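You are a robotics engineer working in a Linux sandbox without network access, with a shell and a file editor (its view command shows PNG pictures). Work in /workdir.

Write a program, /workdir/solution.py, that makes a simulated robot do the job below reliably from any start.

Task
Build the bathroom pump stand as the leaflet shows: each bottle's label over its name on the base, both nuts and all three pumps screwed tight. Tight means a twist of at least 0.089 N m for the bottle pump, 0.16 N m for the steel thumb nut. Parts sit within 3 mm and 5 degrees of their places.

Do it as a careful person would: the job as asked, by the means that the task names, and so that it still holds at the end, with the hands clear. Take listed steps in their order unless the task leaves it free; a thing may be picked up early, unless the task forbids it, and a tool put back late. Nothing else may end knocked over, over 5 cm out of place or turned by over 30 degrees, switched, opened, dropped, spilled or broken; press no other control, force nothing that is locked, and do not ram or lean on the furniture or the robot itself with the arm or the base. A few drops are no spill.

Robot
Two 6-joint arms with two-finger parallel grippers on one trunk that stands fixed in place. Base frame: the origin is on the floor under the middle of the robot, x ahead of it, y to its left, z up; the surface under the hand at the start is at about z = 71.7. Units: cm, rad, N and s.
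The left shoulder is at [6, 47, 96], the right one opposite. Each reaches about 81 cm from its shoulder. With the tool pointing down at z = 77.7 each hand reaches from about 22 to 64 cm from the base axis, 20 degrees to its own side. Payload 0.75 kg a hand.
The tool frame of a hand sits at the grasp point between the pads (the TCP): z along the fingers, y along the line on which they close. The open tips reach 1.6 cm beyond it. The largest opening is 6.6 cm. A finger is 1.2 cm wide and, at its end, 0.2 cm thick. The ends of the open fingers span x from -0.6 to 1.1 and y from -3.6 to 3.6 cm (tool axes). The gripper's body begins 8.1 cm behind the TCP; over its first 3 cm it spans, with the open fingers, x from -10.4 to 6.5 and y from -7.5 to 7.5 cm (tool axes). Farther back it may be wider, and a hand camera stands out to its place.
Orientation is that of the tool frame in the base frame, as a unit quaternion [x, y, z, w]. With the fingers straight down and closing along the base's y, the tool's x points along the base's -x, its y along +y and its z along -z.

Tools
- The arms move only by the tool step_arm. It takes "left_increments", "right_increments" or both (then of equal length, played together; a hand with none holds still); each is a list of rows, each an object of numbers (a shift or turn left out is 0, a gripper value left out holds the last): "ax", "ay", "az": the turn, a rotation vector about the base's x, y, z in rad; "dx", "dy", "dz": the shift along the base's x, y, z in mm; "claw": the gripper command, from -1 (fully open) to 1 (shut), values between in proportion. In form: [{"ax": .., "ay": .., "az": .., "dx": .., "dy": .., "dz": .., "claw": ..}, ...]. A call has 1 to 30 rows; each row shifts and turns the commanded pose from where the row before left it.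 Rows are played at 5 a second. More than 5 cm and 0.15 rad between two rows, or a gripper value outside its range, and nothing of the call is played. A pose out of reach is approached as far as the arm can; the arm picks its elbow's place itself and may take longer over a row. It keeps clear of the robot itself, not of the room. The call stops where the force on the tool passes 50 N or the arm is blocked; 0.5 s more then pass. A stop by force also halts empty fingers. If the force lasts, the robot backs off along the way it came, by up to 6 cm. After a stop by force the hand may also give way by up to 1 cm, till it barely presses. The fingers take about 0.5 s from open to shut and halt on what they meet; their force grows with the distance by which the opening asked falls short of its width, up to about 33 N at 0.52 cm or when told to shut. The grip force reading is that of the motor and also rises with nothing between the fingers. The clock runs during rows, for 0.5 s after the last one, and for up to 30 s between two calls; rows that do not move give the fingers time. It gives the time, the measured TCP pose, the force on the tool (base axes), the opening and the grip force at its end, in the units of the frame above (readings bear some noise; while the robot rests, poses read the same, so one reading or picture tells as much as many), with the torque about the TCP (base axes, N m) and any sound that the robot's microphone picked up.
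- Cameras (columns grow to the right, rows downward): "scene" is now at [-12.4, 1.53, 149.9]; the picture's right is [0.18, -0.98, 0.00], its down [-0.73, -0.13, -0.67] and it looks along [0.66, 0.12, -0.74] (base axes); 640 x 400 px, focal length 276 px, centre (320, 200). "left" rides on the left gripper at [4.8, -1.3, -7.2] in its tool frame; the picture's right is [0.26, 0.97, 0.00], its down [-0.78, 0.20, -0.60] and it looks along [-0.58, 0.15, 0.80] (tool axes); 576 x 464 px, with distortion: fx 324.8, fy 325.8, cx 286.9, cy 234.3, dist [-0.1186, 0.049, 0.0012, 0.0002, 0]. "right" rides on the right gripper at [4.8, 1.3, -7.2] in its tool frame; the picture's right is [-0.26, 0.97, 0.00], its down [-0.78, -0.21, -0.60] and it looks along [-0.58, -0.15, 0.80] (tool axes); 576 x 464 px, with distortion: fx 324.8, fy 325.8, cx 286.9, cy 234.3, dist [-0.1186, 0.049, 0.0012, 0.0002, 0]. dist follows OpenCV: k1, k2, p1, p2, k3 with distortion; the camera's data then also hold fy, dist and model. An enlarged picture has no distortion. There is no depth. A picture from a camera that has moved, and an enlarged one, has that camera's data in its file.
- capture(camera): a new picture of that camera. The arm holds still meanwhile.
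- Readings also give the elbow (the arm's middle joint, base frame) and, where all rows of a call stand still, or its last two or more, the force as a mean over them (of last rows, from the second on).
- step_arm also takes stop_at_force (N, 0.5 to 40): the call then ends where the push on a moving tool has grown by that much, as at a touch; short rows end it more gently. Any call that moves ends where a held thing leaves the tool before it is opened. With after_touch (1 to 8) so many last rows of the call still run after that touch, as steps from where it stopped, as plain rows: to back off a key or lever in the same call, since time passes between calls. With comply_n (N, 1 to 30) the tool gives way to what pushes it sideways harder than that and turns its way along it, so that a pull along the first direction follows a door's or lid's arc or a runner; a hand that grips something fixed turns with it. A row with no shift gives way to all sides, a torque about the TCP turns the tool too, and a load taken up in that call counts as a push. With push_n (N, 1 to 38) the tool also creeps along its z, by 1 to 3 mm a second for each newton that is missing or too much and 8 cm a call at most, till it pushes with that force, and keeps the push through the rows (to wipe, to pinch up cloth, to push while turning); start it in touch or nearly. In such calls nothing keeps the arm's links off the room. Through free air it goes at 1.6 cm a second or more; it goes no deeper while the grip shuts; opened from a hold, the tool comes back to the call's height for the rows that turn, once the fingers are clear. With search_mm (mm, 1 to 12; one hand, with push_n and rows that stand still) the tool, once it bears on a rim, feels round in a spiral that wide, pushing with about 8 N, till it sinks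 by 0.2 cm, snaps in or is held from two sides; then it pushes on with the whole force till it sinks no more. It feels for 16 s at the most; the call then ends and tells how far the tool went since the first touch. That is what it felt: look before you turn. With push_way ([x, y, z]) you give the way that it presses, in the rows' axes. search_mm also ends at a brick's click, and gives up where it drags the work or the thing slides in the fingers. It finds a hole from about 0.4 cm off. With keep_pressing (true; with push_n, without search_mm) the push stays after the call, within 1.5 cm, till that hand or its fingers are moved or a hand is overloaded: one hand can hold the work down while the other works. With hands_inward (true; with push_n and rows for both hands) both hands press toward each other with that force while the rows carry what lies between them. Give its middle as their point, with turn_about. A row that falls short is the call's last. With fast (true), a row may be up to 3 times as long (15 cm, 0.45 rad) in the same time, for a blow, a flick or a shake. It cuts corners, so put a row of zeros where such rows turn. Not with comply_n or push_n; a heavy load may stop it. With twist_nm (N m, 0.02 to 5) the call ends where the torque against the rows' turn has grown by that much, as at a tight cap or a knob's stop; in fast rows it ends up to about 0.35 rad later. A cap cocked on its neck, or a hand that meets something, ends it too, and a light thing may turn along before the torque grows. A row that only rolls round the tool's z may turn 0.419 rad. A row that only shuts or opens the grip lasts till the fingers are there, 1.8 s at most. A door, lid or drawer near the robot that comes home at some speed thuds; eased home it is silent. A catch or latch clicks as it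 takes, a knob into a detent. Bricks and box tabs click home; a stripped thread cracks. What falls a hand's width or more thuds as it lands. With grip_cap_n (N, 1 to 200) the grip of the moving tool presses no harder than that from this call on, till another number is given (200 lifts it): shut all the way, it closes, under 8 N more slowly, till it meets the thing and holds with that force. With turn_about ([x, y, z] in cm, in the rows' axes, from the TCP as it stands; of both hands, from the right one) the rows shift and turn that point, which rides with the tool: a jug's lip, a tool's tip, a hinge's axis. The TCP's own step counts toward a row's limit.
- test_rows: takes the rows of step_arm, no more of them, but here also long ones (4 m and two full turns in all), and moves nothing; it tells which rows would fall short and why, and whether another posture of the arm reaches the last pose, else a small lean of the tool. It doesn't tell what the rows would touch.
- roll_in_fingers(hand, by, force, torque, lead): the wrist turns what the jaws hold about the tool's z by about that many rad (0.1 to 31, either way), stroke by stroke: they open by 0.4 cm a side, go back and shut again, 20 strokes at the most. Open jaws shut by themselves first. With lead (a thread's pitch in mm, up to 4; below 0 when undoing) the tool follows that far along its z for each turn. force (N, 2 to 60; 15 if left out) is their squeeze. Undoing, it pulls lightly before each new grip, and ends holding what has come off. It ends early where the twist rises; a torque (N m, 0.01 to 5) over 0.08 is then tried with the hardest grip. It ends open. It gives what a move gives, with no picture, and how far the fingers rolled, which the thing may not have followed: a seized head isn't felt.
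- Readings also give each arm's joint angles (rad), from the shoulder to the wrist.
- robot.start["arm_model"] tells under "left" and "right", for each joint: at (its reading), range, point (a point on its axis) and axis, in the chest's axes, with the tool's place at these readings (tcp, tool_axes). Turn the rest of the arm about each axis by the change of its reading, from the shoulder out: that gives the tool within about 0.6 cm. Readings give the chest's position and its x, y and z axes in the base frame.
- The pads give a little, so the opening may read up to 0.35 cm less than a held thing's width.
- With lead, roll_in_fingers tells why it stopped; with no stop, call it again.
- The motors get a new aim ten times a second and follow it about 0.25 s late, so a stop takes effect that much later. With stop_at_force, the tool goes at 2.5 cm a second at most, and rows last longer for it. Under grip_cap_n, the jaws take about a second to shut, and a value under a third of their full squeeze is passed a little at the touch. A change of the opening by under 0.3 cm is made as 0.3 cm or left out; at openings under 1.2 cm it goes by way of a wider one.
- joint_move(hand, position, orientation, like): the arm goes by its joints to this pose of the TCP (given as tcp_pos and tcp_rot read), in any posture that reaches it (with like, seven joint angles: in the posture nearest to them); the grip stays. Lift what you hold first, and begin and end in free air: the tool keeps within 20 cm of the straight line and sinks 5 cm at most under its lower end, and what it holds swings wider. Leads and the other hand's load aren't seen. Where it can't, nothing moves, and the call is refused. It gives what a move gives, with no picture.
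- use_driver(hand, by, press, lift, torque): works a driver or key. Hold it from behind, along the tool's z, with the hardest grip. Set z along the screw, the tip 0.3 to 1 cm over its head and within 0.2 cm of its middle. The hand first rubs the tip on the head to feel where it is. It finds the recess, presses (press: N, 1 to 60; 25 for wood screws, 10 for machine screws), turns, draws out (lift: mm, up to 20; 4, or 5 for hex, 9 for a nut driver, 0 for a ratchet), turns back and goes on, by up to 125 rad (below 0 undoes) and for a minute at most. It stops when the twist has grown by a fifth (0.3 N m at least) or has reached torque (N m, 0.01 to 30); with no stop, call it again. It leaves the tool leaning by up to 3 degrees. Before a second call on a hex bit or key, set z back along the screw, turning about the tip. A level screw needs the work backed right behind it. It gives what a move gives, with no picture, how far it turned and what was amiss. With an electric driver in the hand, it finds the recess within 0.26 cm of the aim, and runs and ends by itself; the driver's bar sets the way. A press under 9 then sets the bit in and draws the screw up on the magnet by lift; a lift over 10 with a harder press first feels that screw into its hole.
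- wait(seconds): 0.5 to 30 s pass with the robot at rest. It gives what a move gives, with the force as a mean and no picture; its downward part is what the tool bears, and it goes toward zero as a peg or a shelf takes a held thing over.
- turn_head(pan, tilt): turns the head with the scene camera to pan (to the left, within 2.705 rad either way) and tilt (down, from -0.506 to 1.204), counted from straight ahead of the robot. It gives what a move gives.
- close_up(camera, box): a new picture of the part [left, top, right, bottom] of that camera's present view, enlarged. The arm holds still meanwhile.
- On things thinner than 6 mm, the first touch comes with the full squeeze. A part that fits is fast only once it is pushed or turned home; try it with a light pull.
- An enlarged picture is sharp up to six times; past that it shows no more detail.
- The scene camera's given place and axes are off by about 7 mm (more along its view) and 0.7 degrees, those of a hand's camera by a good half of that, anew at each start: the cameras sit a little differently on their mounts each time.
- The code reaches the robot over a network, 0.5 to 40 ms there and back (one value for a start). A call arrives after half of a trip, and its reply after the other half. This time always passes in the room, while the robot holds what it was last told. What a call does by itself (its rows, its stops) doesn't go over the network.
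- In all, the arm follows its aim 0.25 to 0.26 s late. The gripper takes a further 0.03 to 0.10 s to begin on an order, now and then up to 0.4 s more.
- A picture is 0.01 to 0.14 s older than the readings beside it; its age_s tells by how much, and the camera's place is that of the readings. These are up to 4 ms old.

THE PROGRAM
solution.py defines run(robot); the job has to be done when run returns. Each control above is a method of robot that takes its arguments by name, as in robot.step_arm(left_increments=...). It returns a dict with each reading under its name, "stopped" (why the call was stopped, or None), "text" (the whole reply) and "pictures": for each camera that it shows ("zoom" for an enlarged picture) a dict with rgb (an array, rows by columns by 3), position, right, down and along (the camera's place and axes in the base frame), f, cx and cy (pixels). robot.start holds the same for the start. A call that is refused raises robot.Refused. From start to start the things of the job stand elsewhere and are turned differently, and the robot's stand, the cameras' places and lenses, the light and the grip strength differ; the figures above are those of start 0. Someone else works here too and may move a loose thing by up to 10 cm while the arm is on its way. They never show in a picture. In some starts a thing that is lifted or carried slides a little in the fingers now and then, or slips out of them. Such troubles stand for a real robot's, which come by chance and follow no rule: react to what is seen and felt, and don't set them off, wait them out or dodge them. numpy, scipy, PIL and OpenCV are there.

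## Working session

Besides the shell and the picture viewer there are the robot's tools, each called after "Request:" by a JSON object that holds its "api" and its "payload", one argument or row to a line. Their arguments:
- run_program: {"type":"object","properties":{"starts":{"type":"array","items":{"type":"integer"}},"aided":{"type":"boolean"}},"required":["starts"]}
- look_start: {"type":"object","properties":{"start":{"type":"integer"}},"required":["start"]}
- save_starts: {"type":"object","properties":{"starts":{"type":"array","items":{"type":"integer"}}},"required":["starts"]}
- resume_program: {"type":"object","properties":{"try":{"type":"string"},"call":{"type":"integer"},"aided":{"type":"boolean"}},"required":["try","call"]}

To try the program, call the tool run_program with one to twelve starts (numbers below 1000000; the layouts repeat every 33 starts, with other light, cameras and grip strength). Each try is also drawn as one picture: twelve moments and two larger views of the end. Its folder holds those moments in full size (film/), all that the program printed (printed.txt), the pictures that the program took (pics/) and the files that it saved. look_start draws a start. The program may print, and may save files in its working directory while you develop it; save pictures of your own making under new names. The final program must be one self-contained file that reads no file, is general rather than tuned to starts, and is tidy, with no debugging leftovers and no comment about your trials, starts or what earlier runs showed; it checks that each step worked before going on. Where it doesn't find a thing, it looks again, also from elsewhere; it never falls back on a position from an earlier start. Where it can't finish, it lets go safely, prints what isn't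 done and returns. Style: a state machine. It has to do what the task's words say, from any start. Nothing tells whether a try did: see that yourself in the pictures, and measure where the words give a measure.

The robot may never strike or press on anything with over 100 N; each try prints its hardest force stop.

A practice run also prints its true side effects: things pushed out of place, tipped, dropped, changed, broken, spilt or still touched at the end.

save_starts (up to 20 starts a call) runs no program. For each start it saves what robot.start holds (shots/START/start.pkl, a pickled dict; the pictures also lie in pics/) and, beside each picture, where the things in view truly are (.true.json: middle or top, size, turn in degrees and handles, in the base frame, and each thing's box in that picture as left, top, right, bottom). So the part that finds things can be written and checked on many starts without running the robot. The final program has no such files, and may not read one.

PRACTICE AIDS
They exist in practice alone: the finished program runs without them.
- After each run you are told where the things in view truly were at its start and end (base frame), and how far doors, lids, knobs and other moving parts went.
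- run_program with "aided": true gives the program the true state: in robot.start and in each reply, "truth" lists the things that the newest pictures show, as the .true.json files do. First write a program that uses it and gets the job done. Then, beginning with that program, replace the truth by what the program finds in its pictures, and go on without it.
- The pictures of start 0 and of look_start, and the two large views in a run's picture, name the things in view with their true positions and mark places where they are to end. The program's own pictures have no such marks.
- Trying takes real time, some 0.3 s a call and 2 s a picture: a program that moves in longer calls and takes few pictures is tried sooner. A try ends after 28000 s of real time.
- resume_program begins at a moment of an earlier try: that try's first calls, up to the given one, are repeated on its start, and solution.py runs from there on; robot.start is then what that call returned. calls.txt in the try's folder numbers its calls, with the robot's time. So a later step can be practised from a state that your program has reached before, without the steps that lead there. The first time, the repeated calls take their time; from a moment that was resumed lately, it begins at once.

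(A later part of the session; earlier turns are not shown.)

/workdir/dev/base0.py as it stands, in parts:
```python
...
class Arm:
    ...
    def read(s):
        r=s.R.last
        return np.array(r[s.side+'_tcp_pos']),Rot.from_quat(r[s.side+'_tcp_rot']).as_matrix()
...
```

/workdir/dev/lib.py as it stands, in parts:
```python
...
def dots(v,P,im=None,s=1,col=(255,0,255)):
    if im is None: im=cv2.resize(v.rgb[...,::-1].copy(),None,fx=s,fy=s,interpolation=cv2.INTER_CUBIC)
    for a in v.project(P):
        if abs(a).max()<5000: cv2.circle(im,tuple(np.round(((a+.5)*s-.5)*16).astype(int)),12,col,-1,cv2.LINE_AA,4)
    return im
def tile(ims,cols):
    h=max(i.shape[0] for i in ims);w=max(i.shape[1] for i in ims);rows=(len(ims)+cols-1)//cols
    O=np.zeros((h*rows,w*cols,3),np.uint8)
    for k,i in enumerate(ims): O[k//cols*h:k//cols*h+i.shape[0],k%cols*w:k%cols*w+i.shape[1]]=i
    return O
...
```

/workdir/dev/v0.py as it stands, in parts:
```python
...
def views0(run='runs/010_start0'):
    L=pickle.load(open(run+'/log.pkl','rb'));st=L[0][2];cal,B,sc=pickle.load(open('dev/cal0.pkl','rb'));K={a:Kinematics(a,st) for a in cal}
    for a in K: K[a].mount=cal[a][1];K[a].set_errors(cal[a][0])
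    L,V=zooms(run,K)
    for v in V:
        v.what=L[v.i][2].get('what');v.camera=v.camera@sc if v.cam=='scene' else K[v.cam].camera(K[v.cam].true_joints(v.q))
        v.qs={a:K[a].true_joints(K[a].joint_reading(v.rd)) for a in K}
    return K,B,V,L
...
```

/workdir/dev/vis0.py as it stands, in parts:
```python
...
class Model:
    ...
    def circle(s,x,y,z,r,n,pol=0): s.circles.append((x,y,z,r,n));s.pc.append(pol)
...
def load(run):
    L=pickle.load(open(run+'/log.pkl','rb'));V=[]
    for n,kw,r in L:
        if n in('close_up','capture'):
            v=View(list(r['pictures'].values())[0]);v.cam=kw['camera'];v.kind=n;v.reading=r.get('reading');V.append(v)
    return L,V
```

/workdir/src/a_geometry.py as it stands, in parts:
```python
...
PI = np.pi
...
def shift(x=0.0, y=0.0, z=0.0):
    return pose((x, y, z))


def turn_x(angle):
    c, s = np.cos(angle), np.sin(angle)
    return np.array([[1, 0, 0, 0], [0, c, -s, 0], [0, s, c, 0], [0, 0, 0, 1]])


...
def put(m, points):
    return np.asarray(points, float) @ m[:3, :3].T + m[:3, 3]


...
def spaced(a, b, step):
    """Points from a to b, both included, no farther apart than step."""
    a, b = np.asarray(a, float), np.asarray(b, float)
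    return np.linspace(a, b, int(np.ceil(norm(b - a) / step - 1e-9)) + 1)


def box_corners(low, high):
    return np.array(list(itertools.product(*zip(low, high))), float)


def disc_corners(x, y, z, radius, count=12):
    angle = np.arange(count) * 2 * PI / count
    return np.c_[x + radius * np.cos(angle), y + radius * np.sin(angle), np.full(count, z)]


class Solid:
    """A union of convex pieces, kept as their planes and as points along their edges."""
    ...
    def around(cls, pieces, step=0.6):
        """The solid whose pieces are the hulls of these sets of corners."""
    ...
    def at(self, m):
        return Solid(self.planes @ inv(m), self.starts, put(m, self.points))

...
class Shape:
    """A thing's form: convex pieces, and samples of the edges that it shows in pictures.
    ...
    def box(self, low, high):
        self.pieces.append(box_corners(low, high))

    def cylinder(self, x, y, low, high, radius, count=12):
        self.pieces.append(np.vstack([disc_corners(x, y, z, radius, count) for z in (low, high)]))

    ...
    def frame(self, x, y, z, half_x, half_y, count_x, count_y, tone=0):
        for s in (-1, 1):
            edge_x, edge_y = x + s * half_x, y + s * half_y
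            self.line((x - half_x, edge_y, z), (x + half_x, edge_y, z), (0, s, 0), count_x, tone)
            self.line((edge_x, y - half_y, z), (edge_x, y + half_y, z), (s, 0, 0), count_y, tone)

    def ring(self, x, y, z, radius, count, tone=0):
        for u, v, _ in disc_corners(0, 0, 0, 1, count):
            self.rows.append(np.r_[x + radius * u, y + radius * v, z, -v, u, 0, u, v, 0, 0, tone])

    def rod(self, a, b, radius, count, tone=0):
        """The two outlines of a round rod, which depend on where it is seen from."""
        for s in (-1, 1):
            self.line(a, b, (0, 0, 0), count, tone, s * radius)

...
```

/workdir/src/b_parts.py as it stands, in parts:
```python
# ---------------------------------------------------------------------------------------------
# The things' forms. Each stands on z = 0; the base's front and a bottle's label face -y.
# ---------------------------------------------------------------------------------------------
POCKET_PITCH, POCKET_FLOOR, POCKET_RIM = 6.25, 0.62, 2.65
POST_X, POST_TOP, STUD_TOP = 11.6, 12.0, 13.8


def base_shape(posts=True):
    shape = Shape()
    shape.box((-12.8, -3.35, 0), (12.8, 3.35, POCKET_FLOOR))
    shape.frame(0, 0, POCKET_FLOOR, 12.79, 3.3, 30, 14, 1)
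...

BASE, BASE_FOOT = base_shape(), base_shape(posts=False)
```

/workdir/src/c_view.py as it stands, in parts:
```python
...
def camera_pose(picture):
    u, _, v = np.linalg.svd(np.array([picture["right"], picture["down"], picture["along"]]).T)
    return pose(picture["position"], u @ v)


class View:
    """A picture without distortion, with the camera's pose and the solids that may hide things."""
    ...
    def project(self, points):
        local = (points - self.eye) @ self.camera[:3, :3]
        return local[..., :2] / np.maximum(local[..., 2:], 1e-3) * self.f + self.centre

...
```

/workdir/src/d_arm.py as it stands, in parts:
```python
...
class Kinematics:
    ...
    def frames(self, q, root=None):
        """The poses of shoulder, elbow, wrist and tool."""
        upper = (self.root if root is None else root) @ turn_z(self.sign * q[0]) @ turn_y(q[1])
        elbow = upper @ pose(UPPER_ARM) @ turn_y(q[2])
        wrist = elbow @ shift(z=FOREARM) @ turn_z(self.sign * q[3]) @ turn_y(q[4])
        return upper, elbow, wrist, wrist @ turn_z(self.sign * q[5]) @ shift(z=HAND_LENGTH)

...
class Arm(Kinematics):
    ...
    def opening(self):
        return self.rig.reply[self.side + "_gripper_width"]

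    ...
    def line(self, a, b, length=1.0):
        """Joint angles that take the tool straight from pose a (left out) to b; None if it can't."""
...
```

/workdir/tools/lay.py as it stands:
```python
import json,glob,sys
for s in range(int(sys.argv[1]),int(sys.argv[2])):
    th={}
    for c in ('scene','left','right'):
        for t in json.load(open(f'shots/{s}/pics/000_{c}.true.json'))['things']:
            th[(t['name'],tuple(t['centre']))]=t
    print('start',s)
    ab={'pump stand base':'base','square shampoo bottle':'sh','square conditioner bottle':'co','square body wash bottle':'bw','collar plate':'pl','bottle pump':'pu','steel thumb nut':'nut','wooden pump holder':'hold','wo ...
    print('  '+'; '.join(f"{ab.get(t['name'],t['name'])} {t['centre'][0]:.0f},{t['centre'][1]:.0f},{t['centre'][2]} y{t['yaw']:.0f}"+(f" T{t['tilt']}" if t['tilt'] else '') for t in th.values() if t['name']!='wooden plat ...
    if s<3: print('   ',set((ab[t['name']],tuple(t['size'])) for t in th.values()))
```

View /workdir/start0/pics/000_scene.png

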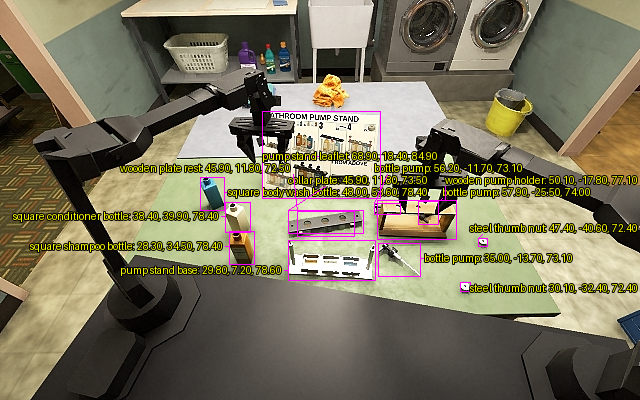

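```bash
cd /workdir && python3 tools/lay.py 0 20; cat dev/mosaic.py; ls v runs
```

```text
start 0
  base 30,7,78.6 y-84; sh 28,34,78.4 y-80; co 38,40,78.4 y166; bw 48,54,78.4 y44; pl 46,12,73.5 y-69; pu 58,-26,74.0 y-126 T90; pu 56,-12,73.1 y-173 T90; pu 35,-14,73.1 y141 T90; nut 47,-41,72.4 y93; nut 30,-32,72.4 y-94; hold 50,-18,77.1 y-82; leaf 69,18,84.9 y-85
    {('base', (25.6, 6.8, 13.8)), ('rest', (19.2, 6.4, 1.6)), ('pl', (25.6, 4.8, 0.5)), ('leaf', (42.0, 19.3, 26.5)), ('bw', (4.6, 4.6, 13.4)), ('hold', (22.4, 9.0, 10.8)), ('sh', (4.6, 4.6, 13.4)), ('nut', (2.4, 2.4, 1.4)), ('pu', (3.0, 4.4, 14.2)), ('co', (4.6, 4.6, 13.4))}
start 1
  base 28,16,77.9 y90; sh 50,47,77.7 y113; co 38,15,77.7 y85; bw 33,36,77.7 y-136; pl 47,3,72.9 y-85; pu 29,-20,72.9 y95 T98; pu 33,-1,72.3 y37 T90; pu 24,-7,72.3 y-175 T90; nut 53,-13,71.7 y59; nut 30,-21,71.7 y-4; hold 52,-28,76.4 y-89; leaf 66,13,84.3 y-88
    {('base', (25.6, 6.8, 13.8)), ('rest', (19.2, 6.4, 1.6)), ('pl', (25.6, 4.8, 0.5)), ('leaf', (42.0, 19.3, 26.5)), ('bw', (4.6, 4.6, 13.4)), ('hold', (22.4, 9.0, 10.8)), ('sh', (4.6, 4.6, 13.4)), ('nut', (2.4, 2.4, 1.4)), ('pu', (3.0, 4.4, 14.2)), ('co', (4.6, 4.6, 13.4))}
start 2
  base 35,0,78.6 y-76; sh 57,28,78.4 y-92; co 34,20,78.4 y-53; bw 45,19,78.4 y-22; pl 55,-3,73.6 y-81; pu 39,-18,73.2 y-19 T90; pu 31,-42,73.2 y30 T90; pu 49,-52,73.2 y-50 T90; nut 52,-20,72.4 y55; nut 29,-55,72.4 y-160; hold 44,-42,82.9 y75 T90; leaf 73,-15,85.0 y-109
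    {('base', (25.6, 6.8, 13.8)), ('rest', (19.2, 6.4, 1.6)), ('pl', (25.6, 4.8, 0.5)), ('leaf', (42.0, 19.3, 26.5)), ('bw', (4.6, 4.6, 13.4)), ('hold', (22.4, 9.0, 10.8)), ('sh', (4.6, 4.6, 13.4)), ('nut', (2.4, 2.4, 1.4)), ('pu', (3.0, 4.4, 14.2)), ('co', (4.6, 4.6, 13.4))}
start 3
  base 34,17,79.4 y-70; sh 72,28,79.1 y80; co 56,22,79.1 y-113; bw 46,44,79.1 y170; pl 52,4,74.3 y-97; pu 42,-13,73.7 y136 T90; pu 35,-27,73.7 y83 T90; pu 35,-17,73.7 y143 T90; nut 33,-18,73.1 y45; nut 39,-43,73.1 y39; hold 48,-28,77.8 y-97; leaf 70,-5,85.7 y-88
start 4
  base 34,8,78.5 y72; sh 43,28,78.2 y125; co 51,39,78.2 y150; bw 34,37,78.2 y-92; pl 54,10,73.4 y-76; pu 40,4,73.0 y137 T90; pu 57,-7,73.1 y74 T91; pu 38,-3,73.0 y64 T90; nut 52,-44,72.2 y97; nut 51,-7,72.2 y141; hold 61,-21,76.9 y-76
start 5
  base 27,-4,79.5 y-86; sh 44,43,79.3 y11; co 39,14,79.3 y34; bw 41,22,79.3 y8; pl 53,3,74.4 y-69; pu 38,-12,73.9 y68 T90; pu 33,-38,73.9 y3 T90; pu 33,-31,74.1 y50 T90; nut 56,-47,73.3 y109; nut 58,-14,73.3 y-55; hold 50,-30,78.0 y-88; leaf 72,-8,85.9 y-87
start 6
  base 41,-4,79.4 y-87; sh 29,12,79.1 y56; co 26,23,79.1 y-148; bw 30,33,79.1 y99; pl 55,8,74.3 y-90; pu 47,-28,73.6 y135 T84; pu 51,-47,73.7 y170 T90; pu 43,-43,73.7 y116 T90; nut 60,-13,73.1 y75; nut 41,-38,73.1 y-99; hold 57,-33,77.8 y-84; leaf 76,13,85.7 y-83
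start 7
  base 39,9,78.8 y106; sh 58,48,78.6 y130; co 35,28,78.6 y65; bw 44,29,78.6 y31; pl 58,9,73.8 y-90; pu 68,-22,73.4 y145 T90; pu 42,-22,73.4 y60 T90; pu 50,-32,73.2 y-87 T90; nut 50,-1,72.6 y-82; nut 32,-16,72.6 y-101; leaf 80,16,85.2 y-81
start 8
  base 44,19,79.8 y-105; sh 72,33,79.5 y91; co 58,56,79.5 y-135; bw 58,32,79.5 y47; pl 53,-3,74.7 y-96; pu 31,-4,74.1 y79 T90; pu 52,-50,74.1 y-33 T90; pu 58,-18,74.3 y-45 T90; nut 57,-14,73.5 y-94; nut 26,-1,73.5 y-178; hold 48,-34,78.2 y-96; leaf 73,-5,86.1 y-96
start 9
  base 38,7,78.2 y-79; sh 57,27,78.0 y-91; co 36,29,78.0 y21; bw 51,56,78.0 y169; pl 58,5,73.2 y-92; pu 58,-32,72.8 y28 T90; pu 43,-20,72.8 y39 T90; pu 47,-29,72.8 y-86 T90; nut 27,-34,72.0 y63; nut 30,-11,72.0 y60; hold 52,-28,76.7 y-95
start 10
  base 32,15,78.1 y77; sh 60,6,77.8 y73; co 52,44,77.8 y12; bw 57,32,77.8 y20; pl 47,8,73.0 y-68; pu 34,-12,72.6 y-166 T90; pu 32,-37,72.6 y56 T90; nut 44,-21,71.8 y4; nut 37,-24,71.8 y34; hold 54,-31,76.5 y-95
start 11
  base 33,-3,79.9 y129; sh 25,19,79.7 y-178; co 37,46,79.7 y-69; bw 24,26,79.7 y29; pl 49,4,74.8 y-65; pu 45,-39,74.2 y-127 T90; pu 70,-34,74.2 y-42 T90; pu 50,-13,74.0 y-82 T87; nut 45,-17,73.7 y-36; nut 40,-27,73.7 y-48; leaf 67,19,86.2 y-76; hold 60,-28,78.4 y-96
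start 12
  base 37,5,78.6 y-96; sh 53,40,78.4 y-52; co 24,25,78.4 y110; bw 39,33,78.4 y-154; pl 48,2,73.5 y-96; pu 34,-18,73.2 y105 T90; pu 33,-58,73.2 y142 T90; pu 29,-18,73.2 y-87 T90; nut 46,-28,72.4 y162; nut 36,-22,72.4 y114; leaf 63,-24,84.9 y-99; hold 28,-44,82.9 y91 T90
start 13
  base 32,4,79.3 y-92; sh 46,33,79.1 y-156; co 31,38,79.1 y-158; bw 33,30,79.1 y113; pl 44,4,74.2 y-80; pu 50,-18,74.7 y10 T90; pu 40,-18,73.9 y-94 T90; pu 42,-33,74.7 y168 T90; nut 23,1,73.1 y151; nut 31,-15,73.1 y55; hold 46,-22,77.8 y-80; leaf 65,2,85.7 y-74
start 14
  base 30,10,79.6 y95; sh 24,30,79.4 y-6; co 41,48,79.4 y86; bw 43,25,79.4 y-119; pl 43,5,74.5 y-68; pu 40,-25,74.0 y-143 T84; pu 37,-12,75.5 y-21 T100; pu 42,-18,75.0 y-175 T90; nut 37,-18,73.4 y152; nut 36,-6,73.4 y-22; hold 44,-23,78.1 y-97; leaf 69,7,85.9 y-87
start 15
  base 25,19,78.1 y128; sh 35,64,77.9 y-173; co 37,50,73.5 y-50 T90; bw 46,31,74.9 y-149 T107; pl 41,30,73.0 y-59; pu 45,-13,73.5 y169 T90; pu 42,-27,72.6 y165 T89; pu 55,-25,72.6 y-45 T90; nut 47,11,71.9 y114; nut 59,12,71.9 y-106; leaf 62,33,84.4 y-59; hold 49,-12,76.6 y-78
start 16
  base 26,13,79.2 y-114; sh 23,62,79.0 y-80; co 34,36,79.0 y-70; bw 47,57,79.0 y-17; pl 50,18,74.1 y-81; pu 34,-23,73.8 y52 T90; pu 35,-12,73.8 y179 T90; nut 61,-22,73.0 y-140; nut 36,-40,73.0 y-71; hold 52,-17,77.7 y-78; leaf 70,19,85.6 y-82
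start 17
  base 41,9,78.1 y-79; sh 49,28,77.9 y119; co 34,34,77.9 y29; bw 48,42,77.9 y167; pl 54,11,73.0 y-79; pu 39,-13,72.7 y1 T90; pu 58,-26,73.5 y-98 T90; pu 48,4,72.7 y163 T90; nut 28,5,71.9 y-24; nut 70,-30,71.9 y-113; hold 52,-25,76.6 y-74; leaf 69,18,84.5 y-80
start 18
  base 37,-9,78.2 y-101; sh 26,16,78.0 y-89; co 53,43,78.0 y126; bw 52,26,78.0 y104; pl 50,7,73.1 y-96; pu 62,-18,73.6 y-40 T90; pu 47,-42,72.5 y-152 T90; pu 69,-21,72.5 y59 T81; nut 37,-38,72.0 y-149; hold 60,-28,76.7 y-74; leaf 72,8,84.6 y-74
start 19
  base 36,21,78.8 y-104; sh 48,23,78.6 y103; co 50,38,78.6 y98; bw 48,47,78.6 y92; pl 49,-1,73.7 y-83; pu 59,-25,73.1 y79 T90; pu 27,-2,73.3 y145 T90; pu 35,-14,73.3 y13 T90; nut 33,-21,72.6 y47; nut 29,-6,72.6 y-164; hold 53,-35,83.1 y99 T90; leaf 68,1,85.1 y-81
from vis0 import *
import glob,sys
def mosaic(s,z=900):
    run=glob.glob(f'runs/00[78]_start{s}')[0];L,V=load(run);v0=V[0];k=V[1].f/v0.f
    O=np.zeros((int(400*k)+2,int(640*k)+2,3),np.uint8);xs=[]
    for v in V[1:]:
        x=int(round((v0.cx+.5)*k-v.cx-.5));y=int(round((v0.cy+.5)*k-v.cy-.5));O[y:y+400,x:x+640]=v.rgb[...,::-1];xs.append((x,y))
    xs=np.array(xs);O=O[xs[:,1].min():xs[:,1].max()+400,xs[:,0].min():xs[:,0].max()+640]
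    O=np.ascontiguousarray(O[30:,250:1700]);cv2.putText(O,str(s),(10,40),0,1.2,(255,0,255),2);return O
if __name__=='__main__':
    cv2.imwrite('v/a.png',tile([cv2.resize(mosaic(s),None,fx=.68,fy=.68,interpolation=cv2.INTER_AREA) for s in map(int,sys.argv[1:])],2))
runs:
002_start0
003_start0
004_start0
005_start0
006_start0
006_start13
006_start9
007_start0
007_start1
007_start2
007_start3
007_start4
007_start5
007_start6
007_start7
007_start8
007_start9
008_start10
008_start11
008_start12
008_start13
008_start14
008_start15
008_start16
008_start17
008_start18
008_start19
009_start0
010_start0
011_start0
011_start9

v:
Ms.pkl
Ms2.pkl
a.png
b.png
c.png
d.png
e.png
f.png
o0
o9
```

```bash
cd /workdir && PYTHONPATH=dev python3 dev/mosaic.py 0 1 2 3 14 15 && python3 -c "
import cv2;print(cv2.imread('v/a.png').shape)"
```

```text
Traceback (most recent call last):
  File "/workdir/dev/mosaic.py", line 1, in <module>
    from vis0 import *
  File "/workdir/dev/vis0.py", line 1, in <module>
    import numpy as np, cv2, pickle
ModuleNotFoundError: No module named 'cv2'
```

View /workdir/v/a.png

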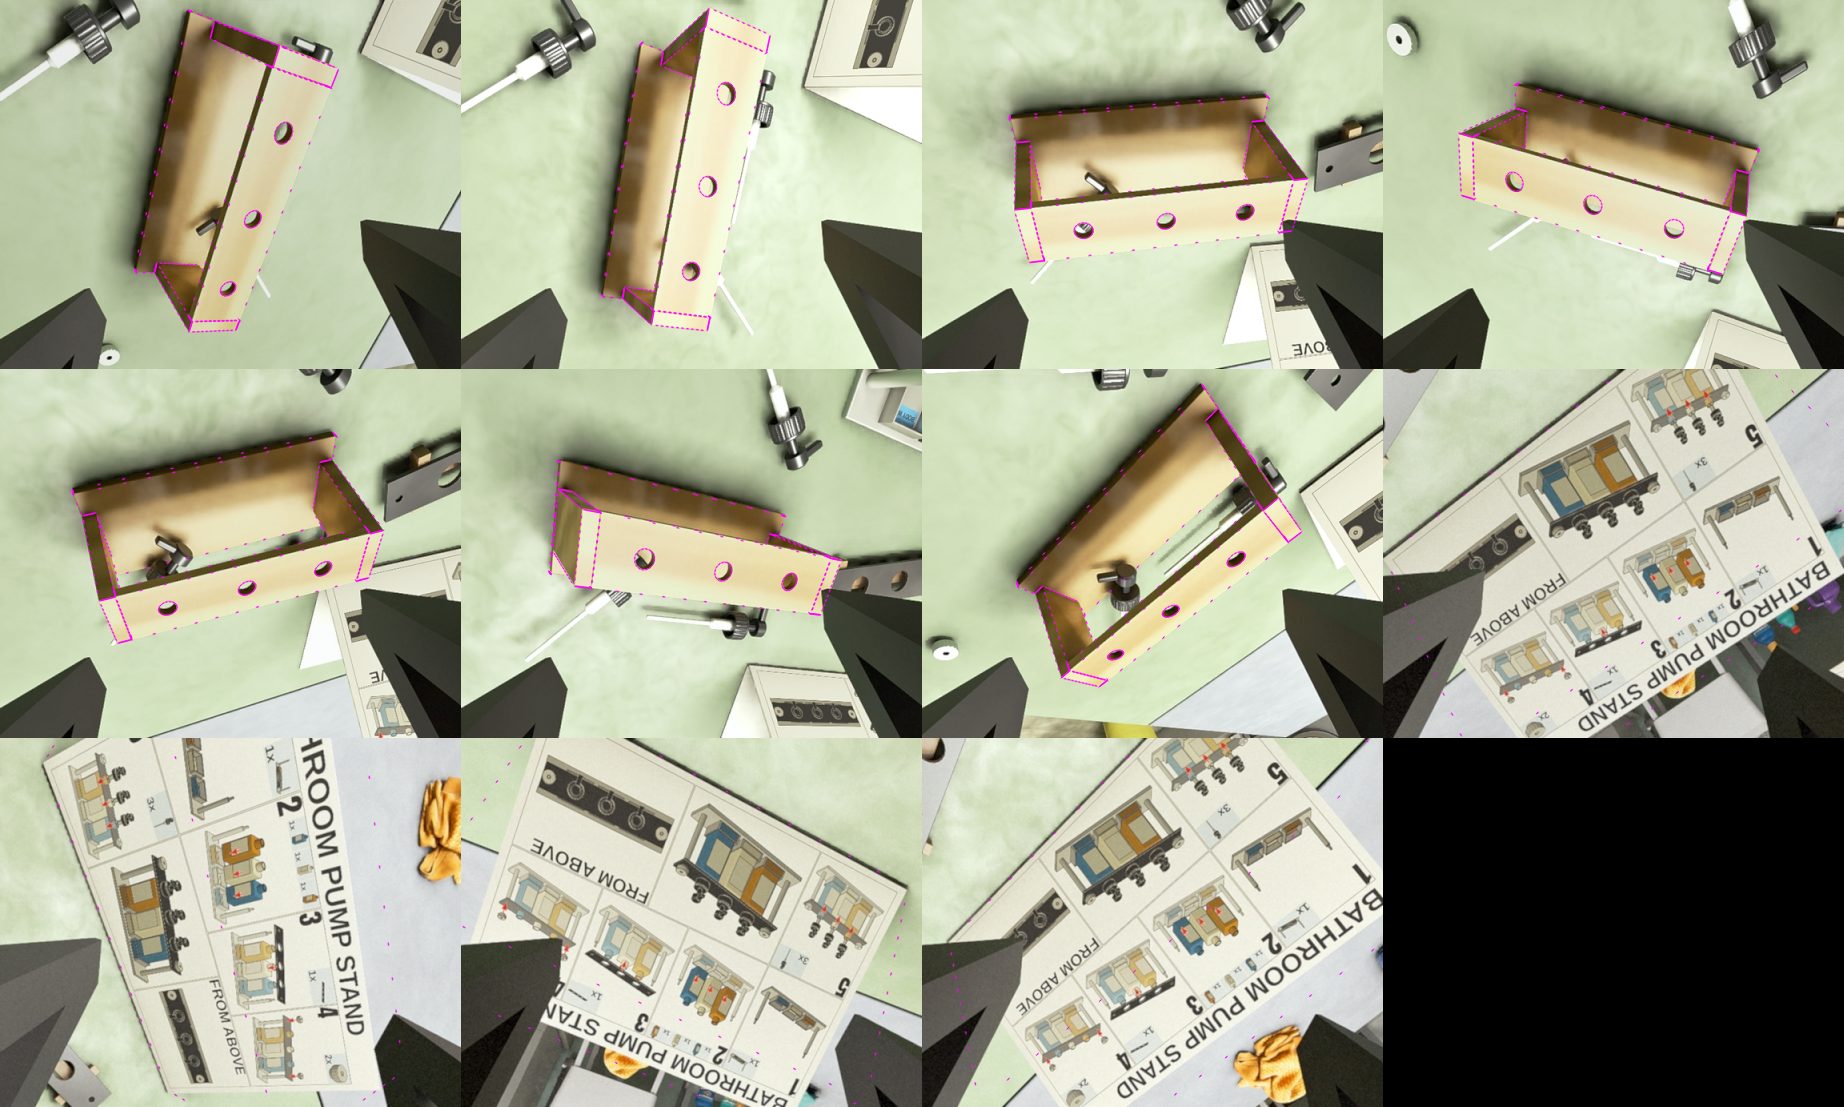

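```bash
cd /workdir && echo $PYTHONPATH; python3 dev/mosaic.py 0 1 3 14 15 2 && python3 -c "
import cv2;print(cv2.imread('v/a.png').shape)"
```

```text
(1068, 1972, 3)
```

View /workdir/v/a.png

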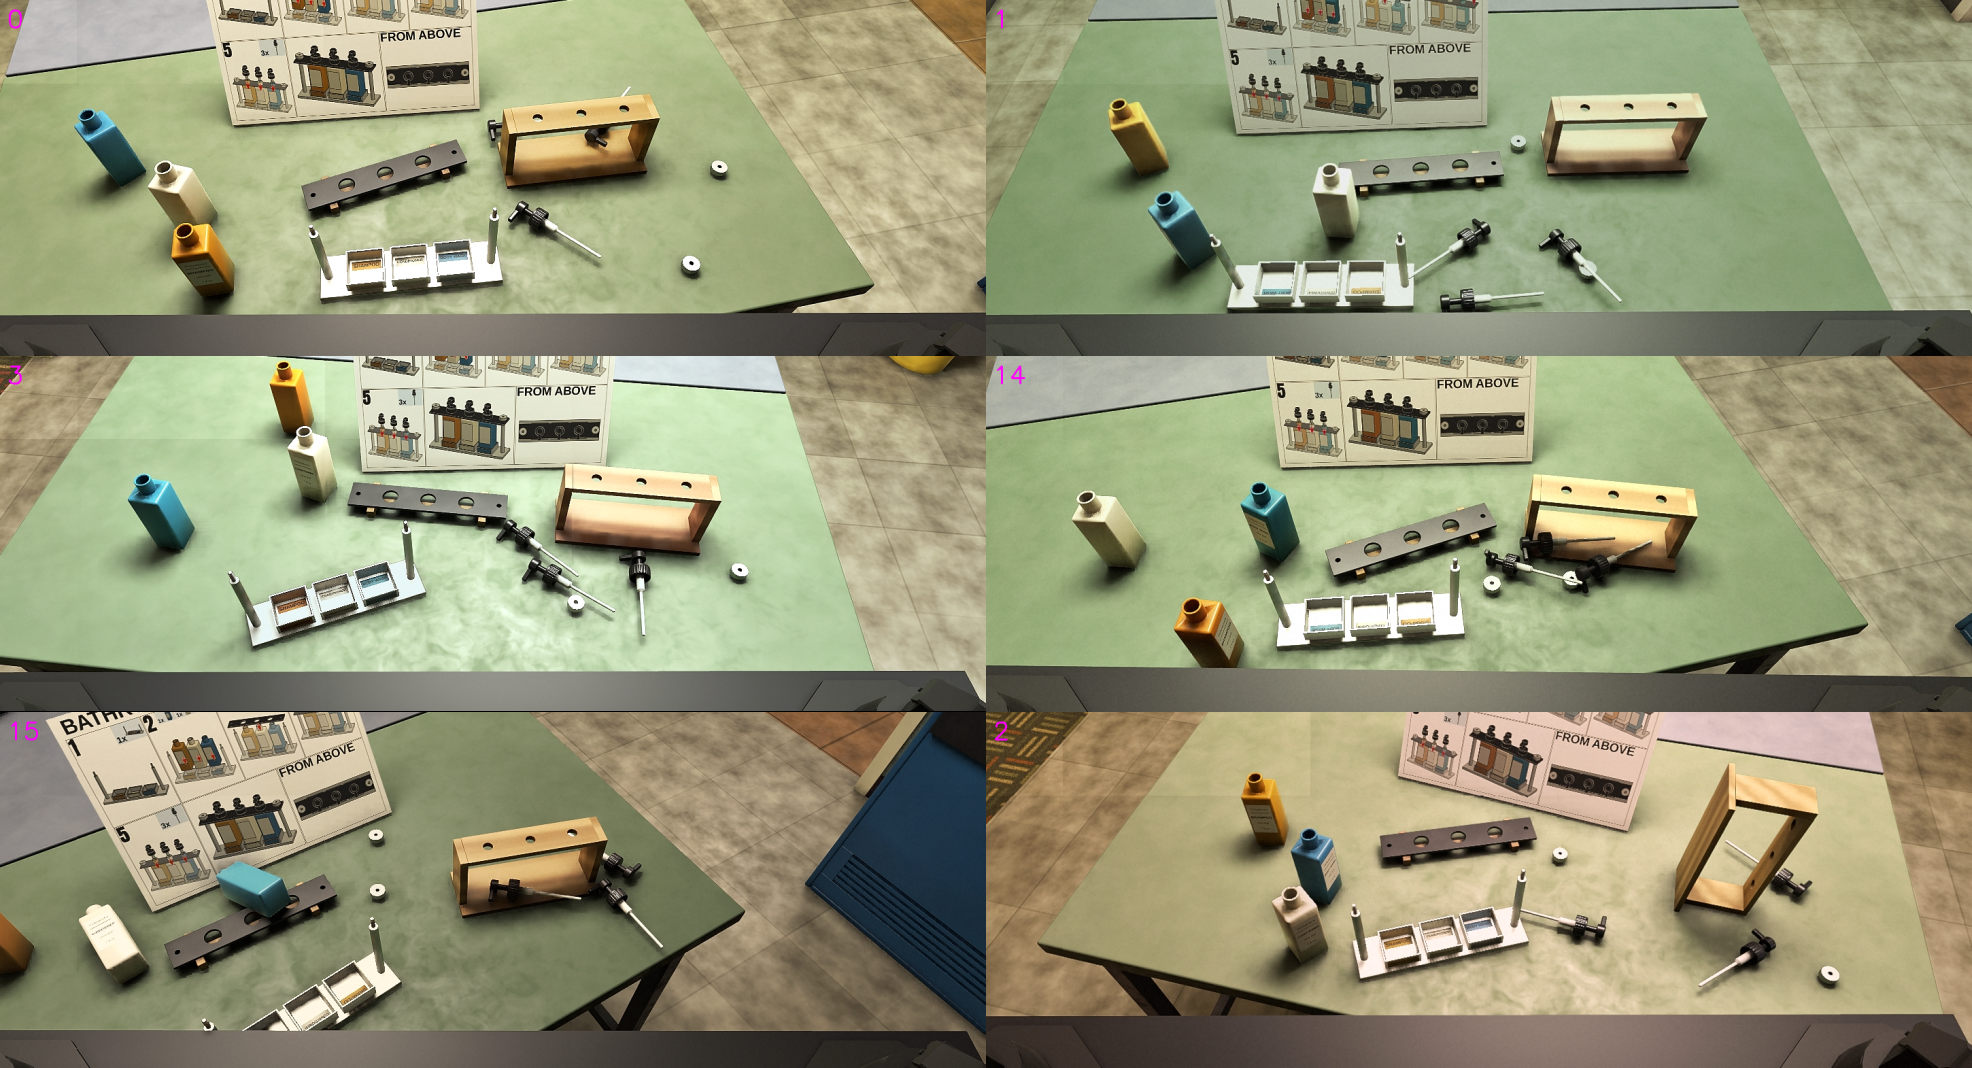

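```bash
cd /workdir && python3 - <<'E'
s=open('src/b_parts.py').read()
s=s.replace("# The things' forms. Each stands on z = 0; the base's front and a bottle's label face -y.","# The things' forms. Each stands on z = 0; the base's front, a label and a spout face -y.")
s=s.replace('''POST_X, POST_TOP, STUD_TOP = 11.6, 12.0, 13.8
''','''POST_X, POST_TOP, STUD_TOP = 11.6, 12.0, 13.8
BOTTLE_HALF, BOTTLE_SHOULDER, BOTTLE_TOP, NECK_RADIUS = 2.3, 11.3, 13.4, 1.16
PLATE_THICKNESS, REST_HEIGHT = 0.5, 1.58
NUT_RADIUS, NUT_TOP = 1.2, 1.4
TUBE_END, COLLAR_RADIUS, COLLAR_TOP, PUMP_TOP = -9.8, 1.5, 1.6, 4.4
''')
s=s.replace('''BASE, BASE_FOOT = base_shape(), base_shape(posts=False)
''','''def bottle_shape():
    shape, r = Shape(), 0.36
    c, brim = BOTTLE_HALF - r, BOTTLE_SHOULDER - 0.7 * r
    corners = list(itertools.product((-c, c), repeat=2))
    shape.pieces.append(np.vstack([disc_corners(x, y, z, r, 8) for x, y in corners for z in (0, brim + 0.1)]
                                  + [disc_corners(0, 0, 11.62, 1.1, 4)]))
    shape.cylinder(0, 0, BOTTLE_SHOULDER, BOTTLE_TOP, NECK_RADIUS)
    for x, y in corners:
        shape.rod((x, y, 0.5), (x, y, brim), r, 14)
    for s in (-c, c):
        shape.rod((-c, s, brim), (c, s, brim), r, 8)
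        shape.rod((s, -c, brim), (s, c, brim), r, 8)
    shape.frame(0, 0, 0.1, BOTTLE_HALF - 0.03, BOTTLE_HALF - 0.03, 6, 6)
    shape.rod((0, 0, 11.66), (0, 0, BOTTLE_TOP), NECK_RADIUS, 5)
    shape.ring(0, 0, BOTTLE_TOP, NECK_RADIUS, 24, 1)
    shape.ring(0, 0, BOTTLE_TOP, 0.88, 24, -1)
    shape.ring(0, 0, 11.66, NECK_RADIUS + 0.01, 20)
    return shape


def plate_shape():
    shape = Shape()
    shape.box((-12.8, -2.4, 0), (12.8, 2.4, PLATE_THICKNESS))
    shape.frame(0, 0, PLATE_THICKNESS, 12.8, 2.4, 30, 8)
    shape.frame(0, 0, 0, 12.8, 2.4, 30, 8)
    for x in (-POCKET_PITCH, 0, POCKET_PITCH):
        shape.ring(x, 0, PLATE_THICKNESS, 1.28, 24)
    for x in (-POST_X, POST_X):
        shape.ring(x, 0, PLATE_THICKNESS, 0.38, 12)
    return shape


def nut_shape():
    shape = Shape(0.4)
    shape.cylinder(0, 0, 0.4, NUT_TOP, NUT_RADIUS, 24)
    shape.cylinder(0, 0, 0, 0.4, 0.7)
    shape.ring(0, 0, NUT_TOP, NUT_RADIUS, 32, 1)
    shape.ring(0, 0, NUT_TOP, 0.34, 16, -1)
    shape.ring(0, 0, 0.4, NUT_RADIUS, 24)
    return shape


def pump_shape():
    """The pump, with the lower rim of its collar at z = 0."""
    shape = Shape(0.4)
    for low, high, radius, count, tone in ((TUBE_END, -2.6, 0.22, 20, 1), (-2.2, 0, 0.56, 6, 1),
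                                           (0, COLLAR_TOP, COLLAR_RADIUS, 6, -1), (COLLAR_TOP, 3.3, 0.44, 4, -1),
                                           (3.3, PUMP_TOP, 1.03, 4, -1)):
        shape.cylinder(0, 0, low, high, radius, 16 if radius > 1 else 8)
        shape.rod((0, 0, low), (0, 0, high), radius, count, tone)
    for z, radius, count, tone in ((TUBE_END, 0.22, 6, 1), (0, COLLAR_RADIUS, 24, -1),
                                   (COLLAR_TOP, COLLAR_RADIUS, 24, -1), (3.3, 1.03, 16, -1), (PUMP_TOP, 1.03, 16, -1)):
        shape.ring(0, 0, z, radius, count, tone)
    shape.pieces.append(put(shift(z=4.0) @ turn_x(PI / 2), [disc_corners(0, 0, z, 0.4, 8) for z in (0, 2.93)])
                        .reshape(-1, 3))
    shape.rod((0, -2.93, 4.0), (0, -1.1, 4.0), 0.4, 8, -1)
    return shape


def holder_shape():
    shape = Shape(0.8)
    shape.box((-11.25, -4.47, 0), (11.25, 4.47, 0.6))
    shape.box((-11.25, -2.5, 9.85), (11.25, 2.5, 10.7))
    for z, half_y in ((0, 4.47), (0.6, 4.47), (9.85, 2.5), (10.7, 2.5)):
        shape.frame(0, 0, z, 11.25, half_y, 20, 6)
    for s in (-1, 1):
        shape.box((s * 10.65 - 0.6, -2.5, 0.6), (s * 10.65 + 0.6, 2.5, 9.85))
        for x, y in itertools.product((10.05, 11.25), (-2.5, 2.5)):
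            shape.line((s * x, y, 0.6), (s * x, y, 9.85), (0, y, 0), 8)
    for x in (-6.55, 0, 6.55):
        shape.ring(x, 0, 10.7, 0.73, 12)
    return shape


BASE, BASE_FOOT = base_shape(), base_shape(posts=False)
BOTTLE, PLATE, NUT, PUMP, HOLDER = bottle_shape(), plate_shape(), nut_shape(), pump_shape(), holder_shape()

PAD_X = 0.35
# A finger's sections: z, x from and to, and how far its inner and outer face lie beyond the opening.
FINGER = ((1.6, -0.15, 0.87, 0.0, 0.28), (-3.0, -1.8, 1.8, 0.3, 2.2), (-4.2, -2.8, 2.8, 0.3, 2.7),
          (-8.1, -2.8, 2.8, 0.3, 3.2))


@functools.lru_cache(None)
def fingers_solid(opening):
    pieces = []
    for s in (-1, 1):
        sections = [box_corners((x0, s * (opening / 2 + y0), z), (x1, s * (opening / 2 + y1), z))[::2]
                    for z, x0, x1, y0, y1 in FINGER]
        pieces += [np.vstack(pair) for pair in zip(sections, sections[1:])]
    return Solid.around(pieces, 0.5)


PALM = Solid.around([box_corners((-3.2, -7.5, -11.5), (3.2, 7.5, -8.1)),
                     box_corners((-10.4, -2.4, -14.5), (0, 2.4, -8.1)),
                     box_corners((3.0, -3.2, -11.0), (6.5, 3.2, -5.6)),
                     box_corners((-3.5, -3.5, -23.0), (3.5, 3.5, -11.5))], 1.0)
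FOREARM_SOLID = Solid.around([box_corners((-3.5, -3.5, -3), (3.5, 3.5, 32))], 1.5)
UPPER_ARM_SOLID = Solid.around([box_corners((-3.5, -5, -4), (3.5, 5, 33)), box_corners((0, -5, 26), (9, 5, 33))], 2.0)
''')
open('src/b_parts.py','w').write(s)
E
cat > dev/t1.py <<'E'
exec(open('/workdir/dev/v0.py').read())
K,B,V,L=views0()
ims=[]
for v in V:
    if v.what in('hand','arm'):
        im=gam(v.rgb[...,::-1].copy(),.5)
        for a in K:
            if v.cam==a: continue
            up,el,wr,T=K[a].frames(v.qs[a]);op=round(v.rd[a+'_gripper_width'],1)
            P=np.vstack([fingers_solid(op).at(T).points,PALM.at(T).points,FOREARM_SOLID.at(el).points,UPPER_ARM_SOLID.at(up).points])
            for u in v.project(P):
                if abs(u).max()<3000: cv2.circle(im,tuple(np.round(u).astype(int)),1,(255,0,255),-1)
        ims.append(cv2.resize(im,None,fx=.7,fy=.7,interpolation=cv2.INTER_AREA))
print(len(ims));cv2.imwrite('v/a.png',tile(ims[:12],4))
E
OMP_NUM_THREADS=1 python3 dev/t1.py
```

```text
23
```

View /workdir/v/a.png

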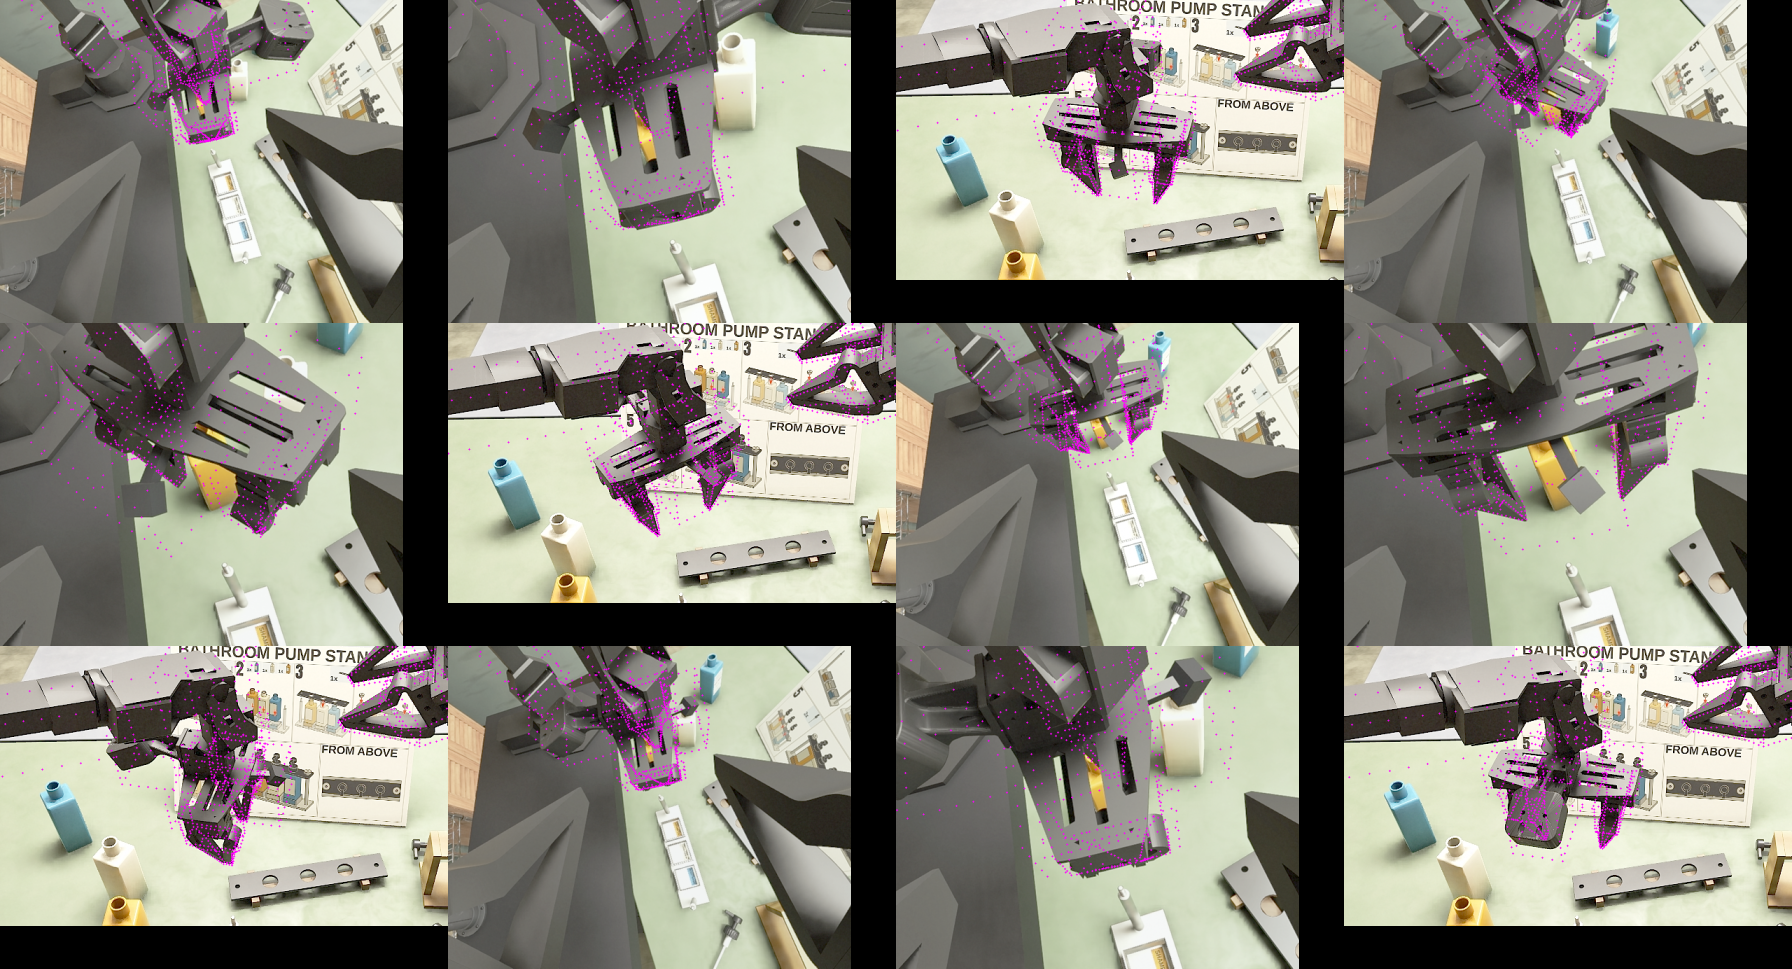

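```bash
cd /workdir && cat > dev/t1.py <<'E'
exec(open('/workdir/dev/v0.py').read())
K,B,V,L=views0()
W=[v for v in V if v.what in('hand','arm')]
v=W[0];print(v.eye,v.rgb.shape)
cal,B,sc=pickle.load(open('dev/cal0.pkl','rb'))
pc=L[0][2]['pictures']['scene'];s=View(pc,camera_pose(pc)@sc);print(s.eye,B[:3,3])
ims=[]
for w in(v,s):
    im=gam(cv2.resize(w.rgb[...,::-1].copy(),None,fx=1.5,fy=1.5),.6)
    for X,Z,c in((16,83,(255,0,255)),(18,80,(0,255,255)),(20,77,(255,255,0))):
        dots(w,spaced((X,-60,Z),(X,60,Z),2),im,1.5,c)
    ims.append(im)
cv2.imwrite('v/a.png',tile(ims,2))
E
OMP_NUM_THREADS=1 python3 dev/t1.py
```

```text
[ 32.52    0.868 128.069] (461, 576, 3)
[-13.049   1.821 150.44 ] [28.997  7.042 71.613]
```

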